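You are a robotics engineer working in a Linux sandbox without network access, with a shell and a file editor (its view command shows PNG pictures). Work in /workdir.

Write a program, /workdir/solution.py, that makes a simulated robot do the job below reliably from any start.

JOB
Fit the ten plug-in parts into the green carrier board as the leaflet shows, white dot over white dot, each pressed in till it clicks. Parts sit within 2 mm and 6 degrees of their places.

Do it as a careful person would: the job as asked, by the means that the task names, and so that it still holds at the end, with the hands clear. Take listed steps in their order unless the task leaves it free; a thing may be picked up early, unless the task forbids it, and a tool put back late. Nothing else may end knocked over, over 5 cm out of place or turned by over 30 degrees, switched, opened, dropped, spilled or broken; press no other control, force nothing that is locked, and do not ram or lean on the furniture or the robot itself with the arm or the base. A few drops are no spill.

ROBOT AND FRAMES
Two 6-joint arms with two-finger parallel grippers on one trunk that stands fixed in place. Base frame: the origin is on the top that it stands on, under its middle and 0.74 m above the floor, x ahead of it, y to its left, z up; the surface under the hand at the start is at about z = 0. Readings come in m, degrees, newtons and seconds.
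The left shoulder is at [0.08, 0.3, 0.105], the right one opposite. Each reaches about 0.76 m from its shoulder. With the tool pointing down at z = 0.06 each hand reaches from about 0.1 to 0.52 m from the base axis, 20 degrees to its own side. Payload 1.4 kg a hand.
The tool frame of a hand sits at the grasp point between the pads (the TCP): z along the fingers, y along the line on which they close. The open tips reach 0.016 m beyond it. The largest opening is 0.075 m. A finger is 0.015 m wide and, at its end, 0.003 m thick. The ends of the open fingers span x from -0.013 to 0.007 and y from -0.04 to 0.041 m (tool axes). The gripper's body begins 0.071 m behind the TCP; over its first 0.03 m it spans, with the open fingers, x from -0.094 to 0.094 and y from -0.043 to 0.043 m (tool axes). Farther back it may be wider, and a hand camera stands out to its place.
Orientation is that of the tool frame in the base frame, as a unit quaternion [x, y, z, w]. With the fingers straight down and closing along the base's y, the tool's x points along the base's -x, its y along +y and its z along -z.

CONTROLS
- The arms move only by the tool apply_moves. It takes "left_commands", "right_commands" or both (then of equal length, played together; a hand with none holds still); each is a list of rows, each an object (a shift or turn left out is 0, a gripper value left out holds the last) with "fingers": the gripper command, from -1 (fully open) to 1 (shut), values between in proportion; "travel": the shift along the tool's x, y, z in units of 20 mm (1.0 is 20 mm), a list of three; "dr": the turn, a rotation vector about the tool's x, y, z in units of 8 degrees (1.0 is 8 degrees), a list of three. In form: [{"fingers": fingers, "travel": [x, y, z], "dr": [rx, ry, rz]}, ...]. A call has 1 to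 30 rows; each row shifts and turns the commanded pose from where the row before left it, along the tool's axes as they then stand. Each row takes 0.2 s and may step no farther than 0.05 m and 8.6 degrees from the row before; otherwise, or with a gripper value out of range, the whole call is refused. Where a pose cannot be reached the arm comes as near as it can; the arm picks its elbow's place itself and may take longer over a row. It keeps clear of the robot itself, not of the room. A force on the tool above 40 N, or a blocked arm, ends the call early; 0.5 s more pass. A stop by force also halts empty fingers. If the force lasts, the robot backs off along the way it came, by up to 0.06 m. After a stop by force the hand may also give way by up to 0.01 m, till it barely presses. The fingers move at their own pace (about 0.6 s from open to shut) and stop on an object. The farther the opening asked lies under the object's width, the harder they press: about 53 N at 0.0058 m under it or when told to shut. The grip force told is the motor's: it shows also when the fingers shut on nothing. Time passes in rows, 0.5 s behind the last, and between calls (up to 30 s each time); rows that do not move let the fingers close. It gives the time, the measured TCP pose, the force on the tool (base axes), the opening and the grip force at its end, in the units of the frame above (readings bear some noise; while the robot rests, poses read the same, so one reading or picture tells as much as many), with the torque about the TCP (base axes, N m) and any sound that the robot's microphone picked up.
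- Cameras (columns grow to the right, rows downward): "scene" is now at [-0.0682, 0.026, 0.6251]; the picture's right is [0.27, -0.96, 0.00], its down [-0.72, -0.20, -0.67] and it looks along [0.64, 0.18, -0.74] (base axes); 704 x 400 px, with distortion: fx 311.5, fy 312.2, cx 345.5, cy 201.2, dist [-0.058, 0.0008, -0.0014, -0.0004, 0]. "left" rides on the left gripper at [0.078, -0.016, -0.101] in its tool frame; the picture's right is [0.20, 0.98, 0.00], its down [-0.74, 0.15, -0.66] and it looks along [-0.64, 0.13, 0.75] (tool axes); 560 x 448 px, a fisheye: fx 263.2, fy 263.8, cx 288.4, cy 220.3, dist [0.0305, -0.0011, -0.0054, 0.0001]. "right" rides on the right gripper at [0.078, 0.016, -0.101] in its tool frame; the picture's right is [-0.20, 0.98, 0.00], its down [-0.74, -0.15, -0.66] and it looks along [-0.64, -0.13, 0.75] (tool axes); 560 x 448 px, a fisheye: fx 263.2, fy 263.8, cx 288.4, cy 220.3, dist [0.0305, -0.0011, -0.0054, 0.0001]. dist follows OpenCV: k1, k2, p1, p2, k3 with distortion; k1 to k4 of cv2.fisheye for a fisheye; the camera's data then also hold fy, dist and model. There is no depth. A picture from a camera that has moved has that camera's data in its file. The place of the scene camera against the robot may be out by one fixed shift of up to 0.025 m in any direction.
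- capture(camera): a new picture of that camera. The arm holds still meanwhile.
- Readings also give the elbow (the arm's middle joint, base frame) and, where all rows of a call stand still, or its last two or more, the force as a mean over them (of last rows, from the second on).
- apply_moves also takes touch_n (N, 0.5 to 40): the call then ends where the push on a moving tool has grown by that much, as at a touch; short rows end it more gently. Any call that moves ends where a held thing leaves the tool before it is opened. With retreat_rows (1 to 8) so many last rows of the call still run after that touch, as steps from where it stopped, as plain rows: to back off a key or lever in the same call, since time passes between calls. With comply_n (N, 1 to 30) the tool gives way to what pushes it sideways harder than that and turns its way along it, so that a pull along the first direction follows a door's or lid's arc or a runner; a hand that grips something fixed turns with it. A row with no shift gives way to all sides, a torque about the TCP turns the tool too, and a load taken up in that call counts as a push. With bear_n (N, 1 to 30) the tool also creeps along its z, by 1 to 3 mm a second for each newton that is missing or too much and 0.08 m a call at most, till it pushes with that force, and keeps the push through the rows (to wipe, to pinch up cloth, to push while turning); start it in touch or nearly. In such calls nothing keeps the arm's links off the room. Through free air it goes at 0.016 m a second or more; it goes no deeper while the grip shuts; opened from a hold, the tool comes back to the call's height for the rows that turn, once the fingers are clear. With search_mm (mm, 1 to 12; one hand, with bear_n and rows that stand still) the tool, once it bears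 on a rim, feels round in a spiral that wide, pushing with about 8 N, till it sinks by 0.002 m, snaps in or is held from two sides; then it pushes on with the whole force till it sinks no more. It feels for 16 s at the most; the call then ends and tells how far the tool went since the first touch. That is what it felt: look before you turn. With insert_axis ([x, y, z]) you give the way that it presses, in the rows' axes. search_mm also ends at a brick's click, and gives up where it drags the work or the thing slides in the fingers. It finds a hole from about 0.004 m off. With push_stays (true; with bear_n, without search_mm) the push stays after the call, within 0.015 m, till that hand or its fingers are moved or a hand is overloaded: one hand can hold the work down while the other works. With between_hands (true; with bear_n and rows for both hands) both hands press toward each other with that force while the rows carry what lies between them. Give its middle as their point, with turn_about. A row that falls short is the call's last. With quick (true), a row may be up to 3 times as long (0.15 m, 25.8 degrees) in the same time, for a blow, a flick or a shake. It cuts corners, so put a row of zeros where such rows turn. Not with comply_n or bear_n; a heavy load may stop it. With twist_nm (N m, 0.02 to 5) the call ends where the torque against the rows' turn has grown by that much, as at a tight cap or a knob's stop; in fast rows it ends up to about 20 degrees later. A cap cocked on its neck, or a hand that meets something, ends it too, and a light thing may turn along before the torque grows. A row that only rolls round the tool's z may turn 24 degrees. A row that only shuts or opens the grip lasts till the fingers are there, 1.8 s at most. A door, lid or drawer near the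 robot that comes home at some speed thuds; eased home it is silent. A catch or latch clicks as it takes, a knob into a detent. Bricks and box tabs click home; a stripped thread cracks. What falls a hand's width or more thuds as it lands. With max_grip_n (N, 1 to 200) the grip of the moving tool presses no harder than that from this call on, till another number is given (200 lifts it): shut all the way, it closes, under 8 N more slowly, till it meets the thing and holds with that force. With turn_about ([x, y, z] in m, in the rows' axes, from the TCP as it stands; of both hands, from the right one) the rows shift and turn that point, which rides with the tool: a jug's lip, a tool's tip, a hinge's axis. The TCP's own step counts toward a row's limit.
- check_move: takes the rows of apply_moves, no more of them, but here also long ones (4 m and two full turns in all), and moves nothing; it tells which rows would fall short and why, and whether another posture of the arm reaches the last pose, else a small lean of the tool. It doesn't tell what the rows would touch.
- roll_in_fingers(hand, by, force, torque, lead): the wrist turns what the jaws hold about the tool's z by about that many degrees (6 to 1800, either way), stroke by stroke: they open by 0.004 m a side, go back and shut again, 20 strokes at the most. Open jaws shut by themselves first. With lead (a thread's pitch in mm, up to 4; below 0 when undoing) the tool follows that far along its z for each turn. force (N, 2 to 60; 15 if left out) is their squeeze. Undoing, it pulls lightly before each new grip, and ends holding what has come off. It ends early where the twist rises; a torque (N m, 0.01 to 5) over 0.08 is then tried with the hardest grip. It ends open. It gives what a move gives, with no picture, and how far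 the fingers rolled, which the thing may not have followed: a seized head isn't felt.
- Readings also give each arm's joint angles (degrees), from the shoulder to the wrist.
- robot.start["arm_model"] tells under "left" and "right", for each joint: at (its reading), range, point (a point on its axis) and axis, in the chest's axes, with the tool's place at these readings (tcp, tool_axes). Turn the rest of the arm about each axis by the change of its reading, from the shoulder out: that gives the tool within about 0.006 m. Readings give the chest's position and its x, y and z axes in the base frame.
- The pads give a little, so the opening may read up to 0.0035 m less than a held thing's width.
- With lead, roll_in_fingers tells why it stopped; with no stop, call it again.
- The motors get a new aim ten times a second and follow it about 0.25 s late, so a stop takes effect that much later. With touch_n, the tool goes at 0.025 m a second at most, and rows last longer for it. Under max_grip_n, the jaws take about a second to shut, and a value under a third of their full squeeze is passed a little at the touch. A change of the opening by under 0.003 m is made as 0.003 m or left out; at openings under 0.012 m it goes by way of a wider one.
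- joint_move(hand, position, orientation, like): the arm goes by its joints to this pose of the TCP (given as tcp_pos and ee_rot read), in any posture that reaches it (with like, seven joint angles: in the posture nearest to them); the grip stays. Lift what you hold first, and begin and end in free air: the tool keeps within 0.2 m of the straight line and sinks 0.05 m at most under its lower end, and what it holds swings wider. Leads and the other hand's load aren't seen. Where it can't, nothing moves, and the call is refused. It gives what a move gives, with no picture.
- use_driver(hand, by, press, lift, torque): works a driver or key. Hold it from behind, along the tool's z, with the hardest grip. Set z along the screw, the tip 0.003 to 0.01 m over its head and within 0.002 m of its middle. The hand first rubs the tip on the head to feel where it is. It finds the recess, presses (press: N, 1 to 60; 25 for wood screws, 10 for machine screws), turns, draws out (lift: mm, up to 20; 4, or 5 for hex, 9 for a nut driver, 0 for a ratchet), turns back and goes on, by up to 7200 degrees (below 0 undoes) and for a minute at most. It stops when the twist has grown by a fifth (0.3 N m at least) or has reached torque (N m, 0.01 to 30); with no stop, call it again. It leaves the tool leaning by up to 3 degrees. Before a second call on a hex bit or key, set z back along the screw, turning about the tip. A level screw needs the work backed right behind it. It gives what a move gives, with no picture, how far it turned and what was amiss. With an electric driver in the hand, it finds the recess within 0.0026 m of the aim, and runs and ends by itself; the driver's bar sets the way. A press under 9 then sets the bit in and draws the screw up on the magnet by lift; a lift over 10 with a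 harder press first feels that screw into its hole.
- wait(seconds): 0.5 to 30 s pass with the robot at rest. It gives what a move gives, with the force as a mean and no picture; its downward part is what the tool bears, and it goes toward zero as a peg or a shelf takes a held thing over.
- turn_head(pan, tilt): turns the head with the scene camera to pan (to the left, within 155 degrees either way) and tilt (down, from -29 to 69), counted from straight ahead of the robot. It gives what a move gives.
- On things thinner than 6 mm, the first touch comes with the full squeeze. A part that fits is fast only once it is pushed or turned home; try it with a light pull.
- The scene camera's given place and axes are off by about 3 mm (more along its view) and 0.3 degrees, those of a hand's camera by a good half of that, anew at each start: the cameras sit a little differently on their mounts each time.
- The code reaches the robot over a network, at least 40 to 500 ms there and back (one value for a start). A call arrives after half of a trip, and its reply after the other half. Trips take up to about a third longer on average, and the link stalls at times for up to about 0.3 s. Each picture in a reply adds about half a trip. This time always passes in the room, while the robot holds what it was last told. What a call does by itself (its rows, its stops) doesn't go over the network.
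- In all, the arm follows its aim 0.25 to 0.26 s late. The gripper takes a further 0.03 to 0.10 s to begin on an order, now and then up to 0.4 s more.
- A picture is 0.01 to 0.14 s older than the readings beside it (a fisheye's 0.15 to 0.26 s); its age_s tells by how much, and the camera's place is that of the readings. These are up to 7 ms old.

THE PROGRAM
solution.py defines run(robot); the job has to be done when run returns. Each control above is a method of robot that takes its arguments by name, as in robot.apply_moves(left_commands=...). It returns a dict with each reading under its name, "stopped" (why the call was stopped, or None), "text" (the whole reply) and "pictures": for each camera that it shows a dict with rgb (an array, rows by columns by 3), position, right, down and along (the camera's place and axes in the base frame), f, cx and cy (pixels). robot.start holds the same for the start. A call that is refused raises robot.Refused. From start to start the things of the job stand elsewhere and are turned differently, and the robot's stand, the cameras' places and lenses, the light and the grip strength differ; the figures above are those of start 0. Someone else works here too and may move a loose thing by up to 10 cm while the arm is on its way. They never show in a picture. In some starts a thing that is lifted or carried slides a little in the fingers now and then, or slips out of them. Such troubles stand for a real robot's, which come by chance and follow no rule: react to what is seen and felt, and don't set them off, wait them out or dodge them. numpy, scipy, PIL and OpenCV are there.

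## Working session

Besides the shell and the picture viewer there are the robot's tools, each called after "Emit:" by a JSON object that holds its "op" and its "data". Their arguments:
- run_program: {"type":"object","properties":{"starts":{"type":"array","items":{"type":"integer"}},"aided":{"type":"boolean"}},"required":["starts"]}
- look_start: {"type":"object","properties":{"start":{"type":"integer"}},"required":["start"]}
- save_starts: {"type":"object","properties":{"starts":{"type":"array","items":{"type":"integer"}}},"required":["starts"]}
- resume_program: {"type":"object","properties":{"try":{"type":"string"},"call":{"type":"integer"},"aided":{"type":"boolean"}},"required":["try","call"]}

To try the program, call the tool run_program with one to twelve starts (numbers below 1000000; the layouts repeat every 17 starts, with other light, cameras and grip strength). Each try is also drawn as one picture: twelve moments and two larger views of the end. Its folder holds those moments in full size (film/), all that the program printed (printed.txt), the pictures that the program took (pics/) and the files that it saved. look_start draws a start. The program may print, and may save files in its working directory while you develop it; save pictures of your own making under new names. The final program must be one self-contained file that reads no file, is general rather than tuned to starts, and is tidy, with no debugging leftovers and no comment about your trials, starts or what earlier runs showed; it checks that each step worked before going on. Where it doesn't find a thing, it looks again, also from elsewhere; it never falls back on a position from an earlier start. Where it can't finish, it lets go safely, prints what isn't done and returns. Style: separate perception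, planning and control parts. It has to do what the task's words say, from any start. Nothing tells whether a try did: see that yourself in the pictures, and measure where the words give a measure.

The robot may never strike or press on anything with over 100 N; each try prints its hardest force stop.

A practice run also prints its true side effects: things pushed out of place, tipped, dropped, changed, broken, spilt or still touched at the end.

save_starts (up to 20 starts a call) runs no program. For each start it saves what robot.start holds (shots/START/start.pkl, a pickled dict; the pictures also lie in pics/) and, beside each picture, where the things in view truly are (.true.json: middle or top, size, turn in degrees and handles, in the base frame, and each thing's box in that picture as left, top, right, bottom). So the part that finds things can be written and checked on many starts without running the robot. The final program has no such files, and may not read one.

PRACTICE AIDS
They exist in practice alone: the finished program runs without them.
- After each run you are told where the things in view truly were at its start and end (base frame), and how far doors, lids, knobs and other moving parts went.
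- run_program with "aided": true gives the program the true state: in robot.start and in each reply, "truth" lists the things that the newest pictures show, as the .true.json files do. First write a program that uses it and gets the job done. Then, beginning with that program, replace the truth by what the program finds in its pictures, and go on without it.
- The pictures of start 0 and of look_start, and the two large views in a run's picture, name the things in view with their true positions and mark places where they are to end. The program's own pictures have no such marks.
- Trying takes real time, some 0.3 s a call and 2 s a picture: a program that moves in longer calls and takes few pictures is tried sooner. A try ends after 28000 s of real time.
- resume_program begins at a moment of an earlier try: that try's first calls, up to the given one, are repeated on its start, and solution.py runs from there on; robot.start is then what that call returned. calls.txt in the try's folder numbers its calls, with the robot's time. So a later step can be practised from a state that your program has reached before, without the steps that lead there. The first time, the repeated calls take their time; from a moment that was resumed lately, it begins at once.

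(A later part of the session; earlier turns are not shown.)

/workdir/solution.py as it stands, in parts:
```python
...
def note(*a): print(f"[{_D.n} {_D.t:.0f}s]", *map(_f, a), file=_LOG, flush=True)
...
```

```bash
cd /workdir; cat src/e_z_plans.py; cat build.py
```

```text
# =============================================================================
# PLANNING: holds, regrasps and routes
# =============================================================================

Hold = namedtuple("Hold", "tool width plugs cost")   # the tool's pose in the part's frame; fit to plug it in?
Step = namedtuple("Step", "hand number hold variant grasp target final")

FINGER_ROOM = 0.008               # by how much the jaws open beyond a part's width, at the least
PITCH_RANGE = rad([-35.5, 48.5])  # beyond it the gripper would come too near the table
PITCH_SLACK = rad(25)             # by how much a hold may be off its planned pitch
TURNING_PITCH = rad(38.5)
HALF_TIP = 0.0066


def holds_along(closing, approach, tip, width, plugs, cost):
    """A hold with the camera on either side."""
    return [Hold(frame(np.array([np.cross(y, approach), y, approach]).T, tip - TIP * approach), width * MM, plugs, cost)
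            for y in (closing, -closing)]


@lru_cache(None)
def holds_of(kind):
    """The ways to take a part: from above as it stands, and from its sides, to move it or to turn it over."""
    model, axes, holds = part_model(kind), np.eye(3), []
    for angle, width, height, plugs in TOP_GRIPS[kind]:
        closing = spin(Z, rad(angle))[:3, X]
        for lean in rad([0, -18, 18]):
            tip = UP * (height * MM + HALF_TIP * abs(np.sin(lean)))
            approach = np.sin(lean) * np.cross(closing, UP) - np.cos(lean) * UP
            holds += holds_along(closing, approach, tip, width, plugs and not lean, 2 * abs(lean) + 0.3 * (not plugs))
    for axis, width, middle in SIDE_GRIPS[kind]:
        faces = [sign * axes[other] for other in range(3) if other != axis for sign in (1, -1)]
        for up, lean in itertools.product(faces, [0, -rad(18), rad(18), -TURNING_PITCH, TURNING_PITCH]):
            if up[Z] > 0 and abs(lean) < TURNING_PITCH:
                continue
            approach = np.sin(lean) * np.cross(axes[axis], up) - np.cos(lean) * up
            tip = np.multiply(middle, MM) + 0.004 * approach
            for face in (face for face in faces if -face @ approach > 0.5):
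                floor = min(face @ model.low, face @ model.high) + HALF_TIP * norm(np.cross(face, approach))
                tip += face * max(0, floor + 0.002 - face @ tip)
            holds += holds_along(axes[axis], approach, tip, width, False, 3.5 * lean ** 2)
    return holds


def excess_pitch(tool):
    return pitch_of(tool) - np.clip(pitch_of(tool), *PITCH_RANGE)


def eased(tool):
    """Tool poses with their pitch brought into its range, about the fingertips."""
    return tool @ spin(Y, excess_pitch(tool), (0, 0, TIP)) @ shift(0, 0, -TIP)


def shortfall(value, wanted):
    return np.maximum(1 - value / wanted, 0)


def canted(tool, width, side):
    """A tool pose that leans sideways as far as a part of this width allows, with its fingertips off the table."""
    angle, finger = side * np.arcsin(min(0.005 / width, 0.22)), width / 2 + FINGER_ROOM
    lowest = carry(tool, (0, 0, TIP))[Z] - HALF_TIP * abs(tool[Z, X])
    tool = tool @ spin(X, angle, (0, 0, TIP)) @ shift(0, 0, -TIP)
    wanted = finger * abs(tool[Z, Y]) + 0.001
    return raised(tool, finger * np.sin(abs(angle)) if lowest > 0.006 else wanted - lowest if side else max(wanted - lowest, 0))


def strain(tools):
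    """What it costs that tool poses don't close level or don't come from above; infinite if they are too far from that."""
    cant, excess = np.abs(tools[..., Z, Y]), np.abs(excess_pitch(tools)) / PITCH_SLACK
    return np.where((cant < 0.5) & (excess < 1), 12 * excess ** 2 + 6 * np.maximum(cant - 0.25, 0), np.inf)


def hold_costs(room, hold, tools, spare=0.0):
    """How awkward each of some tool poses is; infinite where it can't be had with room to spare."""
    costs, strains = np.full(len(tools), np.inf), strain(tools)
    able = np.flatnonzero(np.isfinite(strains))
    tools = eased(tools[able])
    joints, above = room.arm.joints_for(tools), room.arm.joints_for(withdrawn(tools, APPROACH))
    margin = np.minimum(limit_margin(joints), limit_margin(above) + rad(2))
    reached = margin > rad(2.5) + 12 * max(spare, 0)
    if reached.any():
        things, robot, table = room.clearance(joints[reached], hold.width + FINGER_ROOM)
        if spare <= 0:
            robot = np.minimum(robot, room.clearance(above[reached], hold.width + FINGER_ROOM).robot + 0.003)
        reach = norm(place_of(tools[reached])[:, :2] - room.arm.foot[:2], axis=1)
        cost = (hold.cost + shortfall(margin[reached], rad(15)) + 3 * shortfall(things, 0.02) ** 2
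                + 7 * shortfall(robot, 0.04) ** 2 + 10 * np.maximum(np.abs(reach - 0.3) - 0.1, 0))
        clear = (things > 0.002 + spare) & (robot > 0.002 + max(spare, 0)) & (table > -0.001)
        costs[able[reached]] = np.where(clear, cost, np.inf)
    return costs + strains


def opening_for(room, step):
    """How wide the jaws open for a grasp: the more room they have, the wider."""
    for spare in (0.012, 0.006, 0):
        opening = min(step.hold.width + FINGER_ROOM + spare, FULL_OPENING)
        free = room.clearance(room.arm.joints_for(step.grasp)[None], opening)
        if free.things[0] > 0.004 and free.robot[0] > 0.02 and free.table[0] > -0.001:
            break
    return opening


def free_spots(world, part):
    """Places on the table between the arms' feet that have room for a part."""
    grid = itertools.product(np.arange(0.12, 0.45, 0.04), np.arange(-0.32, 0.33, 0.04), [0.004])
    spots = np.array([(*part.middle[:2], 0.004)] + list(grid))
    free = distance_to_blocks(spots, world.blocks(part) + ROBOT_BLOCKS)
    spots = spots[free > norm(part.model.high[:2]) + 0.018]
    return spots[spread_out(spots, 24)]


def ways_to_rest(part):
    """How a part may be set down on its way: upright, about as it lies, or on any side if it is upside down."""
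    faces, up = resting_faces(part.kind), part.pose[Z, :3]
    if part.kind in PLUGS:
        return [face for face in faces if face[Z, Z] > 0.9 or up[Z] < -0.7 or face[Z, :3] @ up > 0.55]
    return faces[:5 if up[Z] < -0.7 else 1] + [on_table(part.model, part.pose)] * int(up[Z] < 0.99)


def rests_of(faces, spots):
    return np.array([spin(Z, yaw, (*spot[:2], 0)) @ face for face in faces for spot in spots for yaw in rad(np.arange(0, 360, 30))])


def nearest_rest(world, room, part, hold, tool):
    """Where a hand best sets down a part that it holds, without turning it over."""
    pose = tool @ inv(hold.tool)
    rests = rests_of([on_table(part.model, pose)], free_spots(world, part))
    tools = rests @ hold.tool
    effort = norm(twist_between(tool, tools) * (2, 2, 2, 0.3, 0.3, 0.3), axis=1)
    return rests[(hold_costs(room, hold, tools, 0.008) + effort).argmin()]


class Journey:
    """The best way for a part into its socket: at once, or set down and taken anew on the way."""

    REGRASP_COST = 2.5

    def __init__(self, world, part, place, rooms):
        self.world, self.part, self.rooms = world, part, rooms
        self.options = [(name, number, hold) for name in rooms for number, hold in enumerate(holds_of(part.kind))]
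        self.distrust = np.array([1.5 * part.failed_holds[name, number] for name, number, _ in self.options])
        self.seats = world.seat(place) @ spin(Z, np.linspace(0, 2 * np.pi, SYMMETRY[part.kind], endpoint=False))
        self.plugging = self._costs(self.seats)
        self.plugging[[not hold.plugs for _, _, hold in self.options]] = np.inf

    def _costs(self, poses, spare=0.0):
        return np.array([hold_costs(self.rooms[name], hold, poses @ hold.tool, spare) for name, _, hold in self.options])

    @cached_property
    def _detours(self):
        """For each option: the cost of going on by way of the table, and where to set the part down."""
        part = self.part
        rests = rests_of(ways_to_rest(part), free_spots(self.world, part))
        costs = self._costs(rests, spare=0.008) + 0.5 * norm(place_of(rests) - part.middle, axis=1)
        for pose in (part.pose, *part.earlier_poses):    # going back to these would lead round in circles
            costs += norm(twist_between(pose, rests) * (1, 1, 1, 0.1, 0.1, 0.1), axis=1) < 0.03
        to_go = self.plugging.min(1)
        for _ in range(4):
            onward = costs + (costs + (to_go + self.distrust)[:, None]).min(0) + self.REGRASP_COST
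            to_go = np.minimum(to_go, onward.min(1))
        return onward.min(1), rests[onward.argmin(1)]

    def _taking(self, name, number, hold, cramped):
        """For taking the part where it is: the cost, the best of some variants, and the tool's pose.

        In a tight place the tool may lean sideways, go off the middle, and take a solid part with its very tips.
        In a cramped one it may also come askew, and graze what stands beside the part."""
        part, tool = self.part, self.part.pose @ hold.tool
        if np.isinf(strain(tool)):
            return np.inf, 0, tool
        outline, across = carry(part.pose, part.model.outline), unit(np.cross(tool[:3, Y], UP))
        depths = [0]
        if not part.stands or (part.kind in PLUGS and not hold.plugs):
            depths.append(0.3 * np.ptp(outline[:, Z]) if part.kind in PLUGS else 0.003)
        slide = across * min(np.ptp(outline @ across) / 4, 0.007)
        ways = (0, -1, 1) if hold.width > 0.016 and part.kind != "buzzer" else (0,)
        variants = list(itertools.product(rad([0, -20, 20] if cramped else [0]), depths, (0, -1, 1), ways))
        tools = np.array([spin(Z, skew, part.middle) @ shift(*way * slide - part.middle)
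                          @ canted(eased(tool) @ shift(0, 0, -depth), hold.width, side) for skew, depth, side, way in variants])
        costs = hold_costs(self.rooms[name], hold, tools, -0.003 * cramped) + strain(tool)
        costs += [np.inf if (name, number, index) in part.bad_grasps else abs(skew) + 2 * (depth > 0) + 3 * abs(side) + 1.5 * abs(way)
                  for index, (skew, depth, side, way) in enumerate(variants)]
        return costs.min(), costs.argmin(), tools[costs.argmin()]

    def next_step(self, favour=None, cramped=False):
        """The hold to take now and where it leads, or None. A favoured step is kept if it is nearly as good."""
        taking, variants, grasps = zip(*(self._taking(*option, cramped) for option in self.options))
        taking = taking + self.distrust - [0.3 * (favour is not None and favour[:2] == option[:2]) for option in self.options]
        direct = np.where(np.equal(variants, 0) & self.part.stands, self.plugging.min(1), np.inf)
        if (taking + direct).min() < self.REGRASP_COST + 1:
            detour, rests = np.full(len(direct), np.inf), None
        else:
            detour, rests = self._detours
        total = taking + np.minimum(direct, detour)
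        best = total.argmin()
        self.cost = total[best]  # DEBUG
        if not np.isfinite(total[best]):
            return self.next_step(favour, True) if self.part.certainty == CERTAIN and not cramped else None
        final = direct[best] <= detour[best]
        target = self.seats[self.plugging[best].argmin()] if final else rests[best]
        return Step(*self.options[best], variants[best], grasps[best], target, final)


def spread_out(points, count):
    """The indices of some points that lie far apart, beginning with the first."""
    chosen, distance = [], np.full(len(points), np.inf)
    for _ in range(min(count, len(points))):
        chosen.append(distance.argmax())
        distance = np.minimum(distance, norm(points - points[chosen[-1]], axis=1))
    return chosen


def lifted(arm, joints, height):
    """Joint angles with the tool at least so high; it leans outward where the wrist can't keep it as it is."""
    tool = arm.true_pose(joints)
    rise = max(height - tool[Z, 3], 0)
    higher = arm.joints_for(withdrawn(tool, rise))
    if limit_margin(higher) < rad(-5):
        higher = joints - (0, rise / max(norm(place_of(tool)[:2] - arm.foot[:2]), 0.15), 0, 0, 0, 0)
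    return within_limits(higher, min(rad(2), max(limit_margin(joints), 0)))


def lookout(arm, grasp):
    """Joint angles above a grasp, high enough for the camera to look down on the part."""
    hover = withdrawn(grasp, APPROACH)
    joints = within_limits(arm.joints_for(hover), rad(0.5))
    lack = 0.11 - (hover @ arm.mount)[Z, 3]
    return lifted(arm, joints, hover[Z, 3] + lack) if lack > 0 else joints


def route(room, start, goal, opening, load=np.zeros((0, 3)), margin=0.016):
    """Joint angles that lead low and clear from one posture to another, or None."""
    arm, best, best_slack = room.arm, None, 0.004 - margin
    base = max(arm.true_pose(np.array([start, goal]))[:, Z, 3])
    for rise, reach in itertools.product((0, 0.015, 0.035, 0.06), (None, 0.34, 0.26, 0.19)):
        height = min(base, 0.12) + rise
        ends = [lifted(arm, q, height) for q in (start, goal)]
        ways = [arm.posture(q[0], reach, height, q[5]) for q in (start, goal)] if reach else []
        stops = [start, ends[0], *ways, ends[1], goal]
        path = np.vstack([start] + [span(a, b, rad(4))[1:] for a, b in zip(stops, stops[1:]) if norm(a - b) > 1e-3])
        free = room.clearance(path, opening, load)
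        free = np.minimum(np.minimum(free.things, free.robot), free.table - 0.012)
        way = np.r_[0, np.cumsum(norm(np.diff(place_of(arm.true_pose(path)), axis=0), axis=1))]
        wanted = np.minimum(np.minimum(free[0] + 0.25 * way, free[-1] + 0.25 * (way[-1] - way)) - 0.002, margin)
        slack = (free - wanted).min()
        if slack >= 0:
            return path[1:]
        if slack > best_slack and free[1:-1].min(initial=FAR) > 0.003:
            best, best_slack = path[1:], slack
    return best


def viewpoints(room, target, distance, margin):
    """Joint angles at which a hand's camera has a point well in view from about some distance, the best first."""
    arm = room.arm
    ways = itertools.product(rad(np.arange(0, 360, 20)), rad([-35, -18, 0, 20, 38]), rad([8, 22]), (1, 1.25, 1.5, 1.8, 2.1))
    tools, costs = [], []
    for yaw, pitch, ahead, factor in ways:
        tool = tool_at(target, yaw, pitch)
        tools.append(tool @ shift(*(factor * distance * np.array([np.sin(ahead), 0, -np.cos(ahead)]) - place_of(arm.mount))))
        costs.append(factor + 0.5 * abs(pitch) + 0.3 * (abs(pitch + ahead) < rad(15)))    # the lamps glare from straight above
    joints, costs = arm.joints_for(np.array(tools)), np.array(costs)
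    joints, costs = (values[limit_margin(joints) > rad(4)] for values in (joints, costs))
    if not len(joints):
        return joints, costs
    free = room.clearance(joints, FULL_OPENING)
    order = [i for i in costs.argsort() if min(free.things[i], free.robot[i], free.table[i] - 0.025) > margin]
    return joints[order], costs[order]


class SocketSearch:
    """Where to aim a plug next, going by the spots at which it has stayed on the socket's rim."""

    STEP, CAPTURE = 0.0002, 0.0008

    def __init__(self):
        self.grid = np.moveaxis(np.mgrid[-15:16, -15:16], 0, -1) * self.STEP
        self.chance = (1 + (norm(self.grid, axis=-1) / self.CAPTURE) ** 2) ** -2
        self.aim, self.drifts = np.zeros(2), [np.zeros(2)]

    def missed(self, spot, drift):
        """Notes where the plug stood, and how far the arm had taken it off its aim."""
        self.chance *= 1 - 0.8 * np.exp(-(norm(self.grid - spot, axis=-1) / self.CAPTURE) ** 4)
        self.drifts.append(np.clip(drift, -0.002, 0.002))
        self.aim = self.grid.reshape(-1, 2)[blur(self.chance, 0.0006 / self.STEP).argmax()] - np.mean(self.drifts, 0)
import glob, re, sys
parts=[open(f).read().strip('\n') for f in sorted(glob.glob('/workdir/src/*.py'))]
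text='\n\n\n'.join(parts)+'\n'
out='/workdir/solution.py'
if sys.argv[1]=='final':
    text=''.join(l for l in text.splitlines(True) if not l.rstrip().endswith('# DEBUG')).replace(" as setback:",":")
    out=sys.argv[2] if len(sys.argv)>2 else out
else:
    text='import os; os.environ.setdefault("OPENBLAS_NUM_THREADS","1")\n'+text+open('/workdir/dev/debug.py').read()
    if len(sys.argv)>2: text+='\n'+open(sys.argv[2]).read()
open(out,'w').write(text)
compile(text,'solution','exec'); print(len(text.splitlines()),'lines')
```

```bash
cd /workdir; python build.py final; python - <<'EOF'
import ast, re, collections
src = open('/workdir/solution.py').read()
tree = ast.parse(src)
words = collections.Counter(re.findall(r'[A-Za-z_]\w*', src))
loads = collections.Counter()
for n in ast.walk(tree):
    if isinstance(n, ast.Name) and isinstance(n.ctx, ast.Load): loads[n.id] += 1
    if isinstance(n, ast.Attribute) and isinstance(n.ctx, ast.Load): loads['.' + n.attr] += 1
for n in ast.walk(tree):
    if isinstance(n, (ast.FunctionDef, ast.ClassDef)) and not n.name.startswith('__'):
        if not loads[n.name] and not loads['.' + n.name]: print('unused def', n.name, n.lineno)
    if isinstance(n, ast.Attribute) and isinstance(n.ctx, ast.Store) and not loads['.' + n.attr]: print('unused attr', n.attr, n.lineno)
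for n in tree.body:
    if isinstance(n, ast.Assign):
        for t in ast.walk(n.targets[0]):
            if isinstance(t, ast.Name) and not loads[t.id]: print('unused global', t.id, n.lineno)
    if isinstance(n, (ast.Import, ast.ImportFrom)):
        for a in n.names:
            if not loads[a.asname or a.name]: print('unused import', a.name)
for f in ast.walk(tree):
    if isinstance(f, ast.FunctionDef):
        L = {n.id for n in ast.walk(f) if isinstance(n, ast.Name) and isinstance(n.ctx, ast.Load)}
        S = {n.id for n in ast.walk(f) if isinstance(n, ast.Name) and isinstance(n.ctx, ast.Store)} | {a.arg for a in f.args.args}
        u = S - L - {'_', 'self'}
        if u: print('unused local', f.name, u)
import builtins
defined = {n.name for n in ast.walk(tree) if isinstance(n, (ast.FunctionDef, ast.ClassDef))} | {n.id for n in ast.walk(tree) if isinstance(n, ast.Name) and isinstance(n.ctx, ast.Store)} | {a.arg for n in ast.walk(tree) if isinstance(n, ast.arguments) for a in n.args + n.kwonlyargs + [x for x in (n.vararg, n.kwarg) if x]} | {a.asname or a.name for n in ast.walk(tree) if isinstance(n, (ast.Import, ast.ImportFrom)) for a in n.names} | {n.name for n in ast.walk(tree) if isinstance(n, ast.ExceptHandler) and n.name}
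print('undefined', {k for k in loads if loads[k] and not k.startswith('.') and k not in defined and not hasattr(builtins, k)})
print(collections.Counter(min(len(l) // 10 * 10, 150) for l in src.split('\n') if len(l) > 110))
print([w for w in ('open(', 'DEBUG', 'note(', 'truth', 'start 0', 'trial') if w in src])
EOF
grep -n "print(" solution.py
```

```text
2431 lines
unused global deg 21
unused global SWING 1739
unused global ELBOW 1739
unused local find_board {'count'}
undefined set()
Counter({110: 73, 120: 52, 130: 11})
[]
1960:        self.imprint = Imprint(view, self.part.model, self.pose)
2237:        print("Not fitted: " + ", ".join(PLACES[place].kind for place in missing) if missing else "All ten parts are fitted.")
```

```bash
cd /workdir; awk 'length > 125 && !/# DEBUG/ {print FILENAME":"FNR": "$0}' src/*.py; cat dev/sub.py; grep -n "SWING\|ELBOW\b" src/*.py dev/debug.py | head; grep -n "\.at\b" src/*.py
```

```text
src/b_things.py:86:     "driver": [("fin gaps", (0, 0.1), (15.2, 15), 2.1)] + [("metal", (3.45 * i, 0.1), (1.4, 15), 10.8) for i in range(-2, 3)],
src/b_things.py:118:         model.add_hull("arrow", "dark", [(x, y, z) for x, y in ((-3.3, 0.35), (3.3, 0.35), (0, 5.35)) for z in (top, top + 0.1)])
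src/b_things.py:172:     return [on_table(part_model(kind), turn) for turn in [np.eye(4), *spin(X, rad([90, -90])), *spin(Y, rad([90, -90])), spin(X, np.pi)]]
src/d_views.py:154:             best = max(best, view.fit(model, shift(x, y, 0) @ guess, loose, (9, 6, 4, 2.5), others, riders), key=agreement_of)
src/d_views.py:175:     fits = [view.fit(model, shift(*way * slid * MM) @ pose, prior, (1.9, 1.2, 0.7), others) for slid in (0, -2.5, 2.5, -5, 5)]
src/d_z_finding.py:50:         score = strip(LEAFLET_WIDTH, 2) - strip(LEAFLET_WIDTH, -2) - 0.15 * (strip(0.03, 2, beyond) + strip(0.03, 2, -beyond))
src/d_z_finding.py:156:         if all(old.kind != new.kind or norm(twist_between(alike, old.pose)[:, 3:], axis=1).min() > rad(35) for old in chosen):
src/d_z_finding.py:201:         self.seats = [world.seat(index) for index, place in enumerate(PLACES) if place.kind == kind and index not in world.seated]
src/d_z_finding.py:210:             blobs = [Blob(view, norm(view.ground(spot[Z]) - spot, axis=-1) < self.size / 2 + 0.012, view.usable, backdrop, BOARD_HEIGHT)
src/d_z_finding.py:253:                 guesses.append(max((Sighting(self.kind, pose, self._share(blobs, pose) * self._support(pose)) for pose in poses),
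src/d_z_finding.py:268:             misfits.append([blob.view.misfit(self.things + part, window) * blob.pixel_size ** 2 for part in ([], [(self.model, pose)])])
src/e_room.py:23: GLIMPSED, UNCLEAR, SEEN, CERTAIN = range(4)    # a part has been seen in part, whole, well enough to tell what it is, or closely
src/e_room.py:156:         drift += np.clip((radius + 0.055 - distance) / 0.025, 0, 1) * np.clip(1.5 * (away * across).sum(-1) / distance, -1, 1)
src/e_z_plans.py:64:     return raised(tool, finger * np.sin(abs(angle)) if lowest > 0.006 else wanted - lowest if side else max(wanted - lowest, 0))
src/e_z_plans.py:121:     return np.array([spin(Z, yaw, (*spot[:2], 0)) @ face for face in faces for spot in spots for yaw in rad(np.arange(0, 360, 30))])
src/e_z_plans.py:179:                           @ canted(eased(tool) @ shift(0, 0, -depth), hold.width, side) for skew, depth, side, way in variants])
src/e_z_plans.py:181:         costs += [np.inf if (name, number, index) in part.bad_grasps else abs(skew) + 2 * (depth > 0) + 3 * abs(side) + 1.5 * abs(way)
src/e_z_plans.py:188:         taking = taking + self.distrust - [0.3 * (favour is not None and favour[:2] == option[:2]) for option in self.options]
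src/e_z_plans.py:261:         costs.append(factor + 0.5 * abs(pitch) + 0.3 * (abs(pitch + ahead) < rad(15)))    # the lamps glare from straight above
src/f_control.py:49:         self.joints = q + slopes.T @ np.linalg.solve(slopes @ slopes.T + 0.02 * np.eye(3), reply[f"{self.name}_tcp_pos"] - place)
src/g_job.py:144:             near = [part for part in world.loose + world.lost if part not in seen and norm((part.middle - blob.middle)[:2]) < 0.025]
src/g_job.py:178:             best = max(best, blob.pinpoint(distinct(blob.recognise(set(self.world.wanted_kinds())), 5, 0.2), fixtures), key=score_of)
src/g_job.py:180:             best = max(best, blob.pinpoint(distinct(blob.recognise_fallen(self.sought), 10, 0.2), fixtures, True), key=score_of)
src/g_job.py:181:         if best.kind in PLUGS and abs(best.pose[Z, Z]) > 0.97 and (best.kind == "fuse" or best.kind in self.world.fallen_kinds):
src/g_job.py:182:             both_ways_up = [blob.recall(best.kind, best.pose @ turn) for turn in spin(X, rad([0, 180]))]    # they look much alike
src/g_job.py:203:         """Looks from several sides for a part that has fallen onto the board, and again round the spot that it seems to be at."""
src/g_job.py:219:             for part in sorted(self.world.loose, key=lambda part: (part.kind != kind, part.certainty, norm(part.middle - near))):
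src/g_job.py:232:         spots = [np.array([x, y, 0.01]) for x in (0.12, 0.28, 0.44) for y in self.world.board[Y, 3] + np.linspace(-0.4, 0.4, 5)]
src/g_job.py:277:         print("Not fitted: " + ", ".join(PLACES[place].kind for place in missing) if missing else "All ten parts are fitted.")
src/g_job.py:303:             rooms = {name: self.room(hand, part, None if part.stray else place) for name, hand in self.hands.items() if not hand.blind}
src/g_job.py:384:         self.set_down(grip, nearest_rest(self.world, self.room(hand, part), part, hold._replace(tool=inv(grip.held)), hand.pose))
def sub(f,a,b):
    f='/workdir/src/'+f; s=open(f).read(); assert s.count(a)==1,(f,s.count(a),a); open(f,'w').write(s.replace(a,b))
def between(f,a,b,new):
    f='/workdir/src/'+f; s=open(f).read(); i=s.index(a); j=s.index(b,i) if b else len(s); open(f,'w').write(s[:i]+new+s[j:])
src/f_control.py:7:SWING, SHOULDER, ELBOW, ROLL = 0, 1, 2, 5
src/b_things.py:46:    return shift(*np.multiply(PLACES[place].at, MM), 0)
src/c_render.py:235:        rows, cols = self.at = rows[keep], cols[keep]
```

```bash
cd /workdir; awk 'length > 120 && length <= 125 && !/# DEBUG/ {print FILENAME":"FNR": "$0}' src/*.py
```

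```text
src/b_things.py:42:     ("relay", (-58.0, -44.95), "orange", 17), ("fuse", (0.1, -44.95), "teal", 13), ("buzzer", (58.1, -44.95), "black", 21))]
src/b_things.py:185: FINGER_SECTIONS = [(15.7, -4.5, 5.0, 7.1, 0.17, 2.15), (-11.3, -31.9, 12.4, 6.3, 0.7, 7.6), (-50, -56, 20.5, 7, 4.6, 24)]
src/d_views.py:170:     """A held part's pose in the tool's frame. One picture can't tell its distance well, so that is kept, like its turn."""
src/d_z_finding.py:14:     green = (tint[..., 1] > 1.6 * tint[..., 0]) & (tint[..., 1] > 1.2 * tint[..., 2]) & in_work_area(ground) & view.usable
src/d_z_finding.py:111:         return sorted((self.explain(kind, pose) for kind, face in ways for pose in yaws @ face), key=score_of, reverse=True)
src/d_z_finding.py:178:     """The contrast that a view would have with just these things on the table, and with the lamps' sheen that it shows."""
src/d_z_finding.py:223:             error, seen = cv2.remap(error, view.pixels(grid).astype(np.float32), None, cv2.INTER_NEAREST), view.sees(grid)
src/e_room.py:32:         self.bad_grasps, self.failed_holds = set(), Counter()    # those that can't be had, and those that were tried in vain
src/e_room.py:100:         blocks += [block(self.board, solid.low, solid.high) for place in set(range(len(PLACES))) - self.seated - {free_place}
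src/e_room.py:125:     return [(shoulder, elbow, LINK_RADIUS), (elbow, wrist, 0.06), (wrist, roll, 0.06), (roll, (roll + 2 * tool) / 3, 0.09)]
src/e_z_plans.py:68:     """What it costs that tool poses don't close level or don't come from above; infinite if they are too far from that."""
src/e_z_plans.py:147:         return np.array([hold_costs(self.rooms[name], hold, poses @ hold.tool, spare) for name, _, hold in self.options])
src/e_z_plans.py:256:     ways = itertools.product(rad(np.arange(0, 360, 20)), rad([-35, -18, 0, 20, 38]), rad([8, 22]), (1, 1.25, 1.5, 1.8, 2.1))
src/e_z_plans.py:260:         tools.append(tool @ shift(*(factor * distance * np.array([np.sin(ahead), 0, -np.cos(ahead)]) - place_of(arm.mount))))
src/g_job.py:95:         self.calibration = Calibration(dict(zip((hand.arm for hand in self.hands.values()), shots[-1][1])), self.world.board)
src/g_job.py:149:             sharper = blob.whole and (part.certainty < SEEN or (focus is None and blob.pixel_size < 0.5 * part.pixel_size))
src/g_job.py:159:         world.loose = seen + [part for part in world.loose if part not in seen and not view.shows_bare(part.middle, hidden)]
src/g_job.py:176:         best = blob.pinpoint([blob.recall(part.kind, part.pose), *distinct(blob.recognise([part.kind]), 5, 0.2)], fixtures)
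src/g_job.py:188:         options = [(cost + norm(hand.arm.foot - point), name, joints) for name, hand in self.hands.items() if not hand.blind
src/g_job.py:234:                      *(partial(self.inspect, spot, 0.24) for spot in sorted(spots, key=lambda spot: norm(spot - near)))]:
src/g_job.py:240:         """A loose part of a kind, or None. It is sought if none is known, or if one has fallen and may be in the way."""
src/g_job.py:251:         return min(known(), key=lambda part: (part.setbacks // 3, not part.stray, norm(part.middle - near)), default=None)
```

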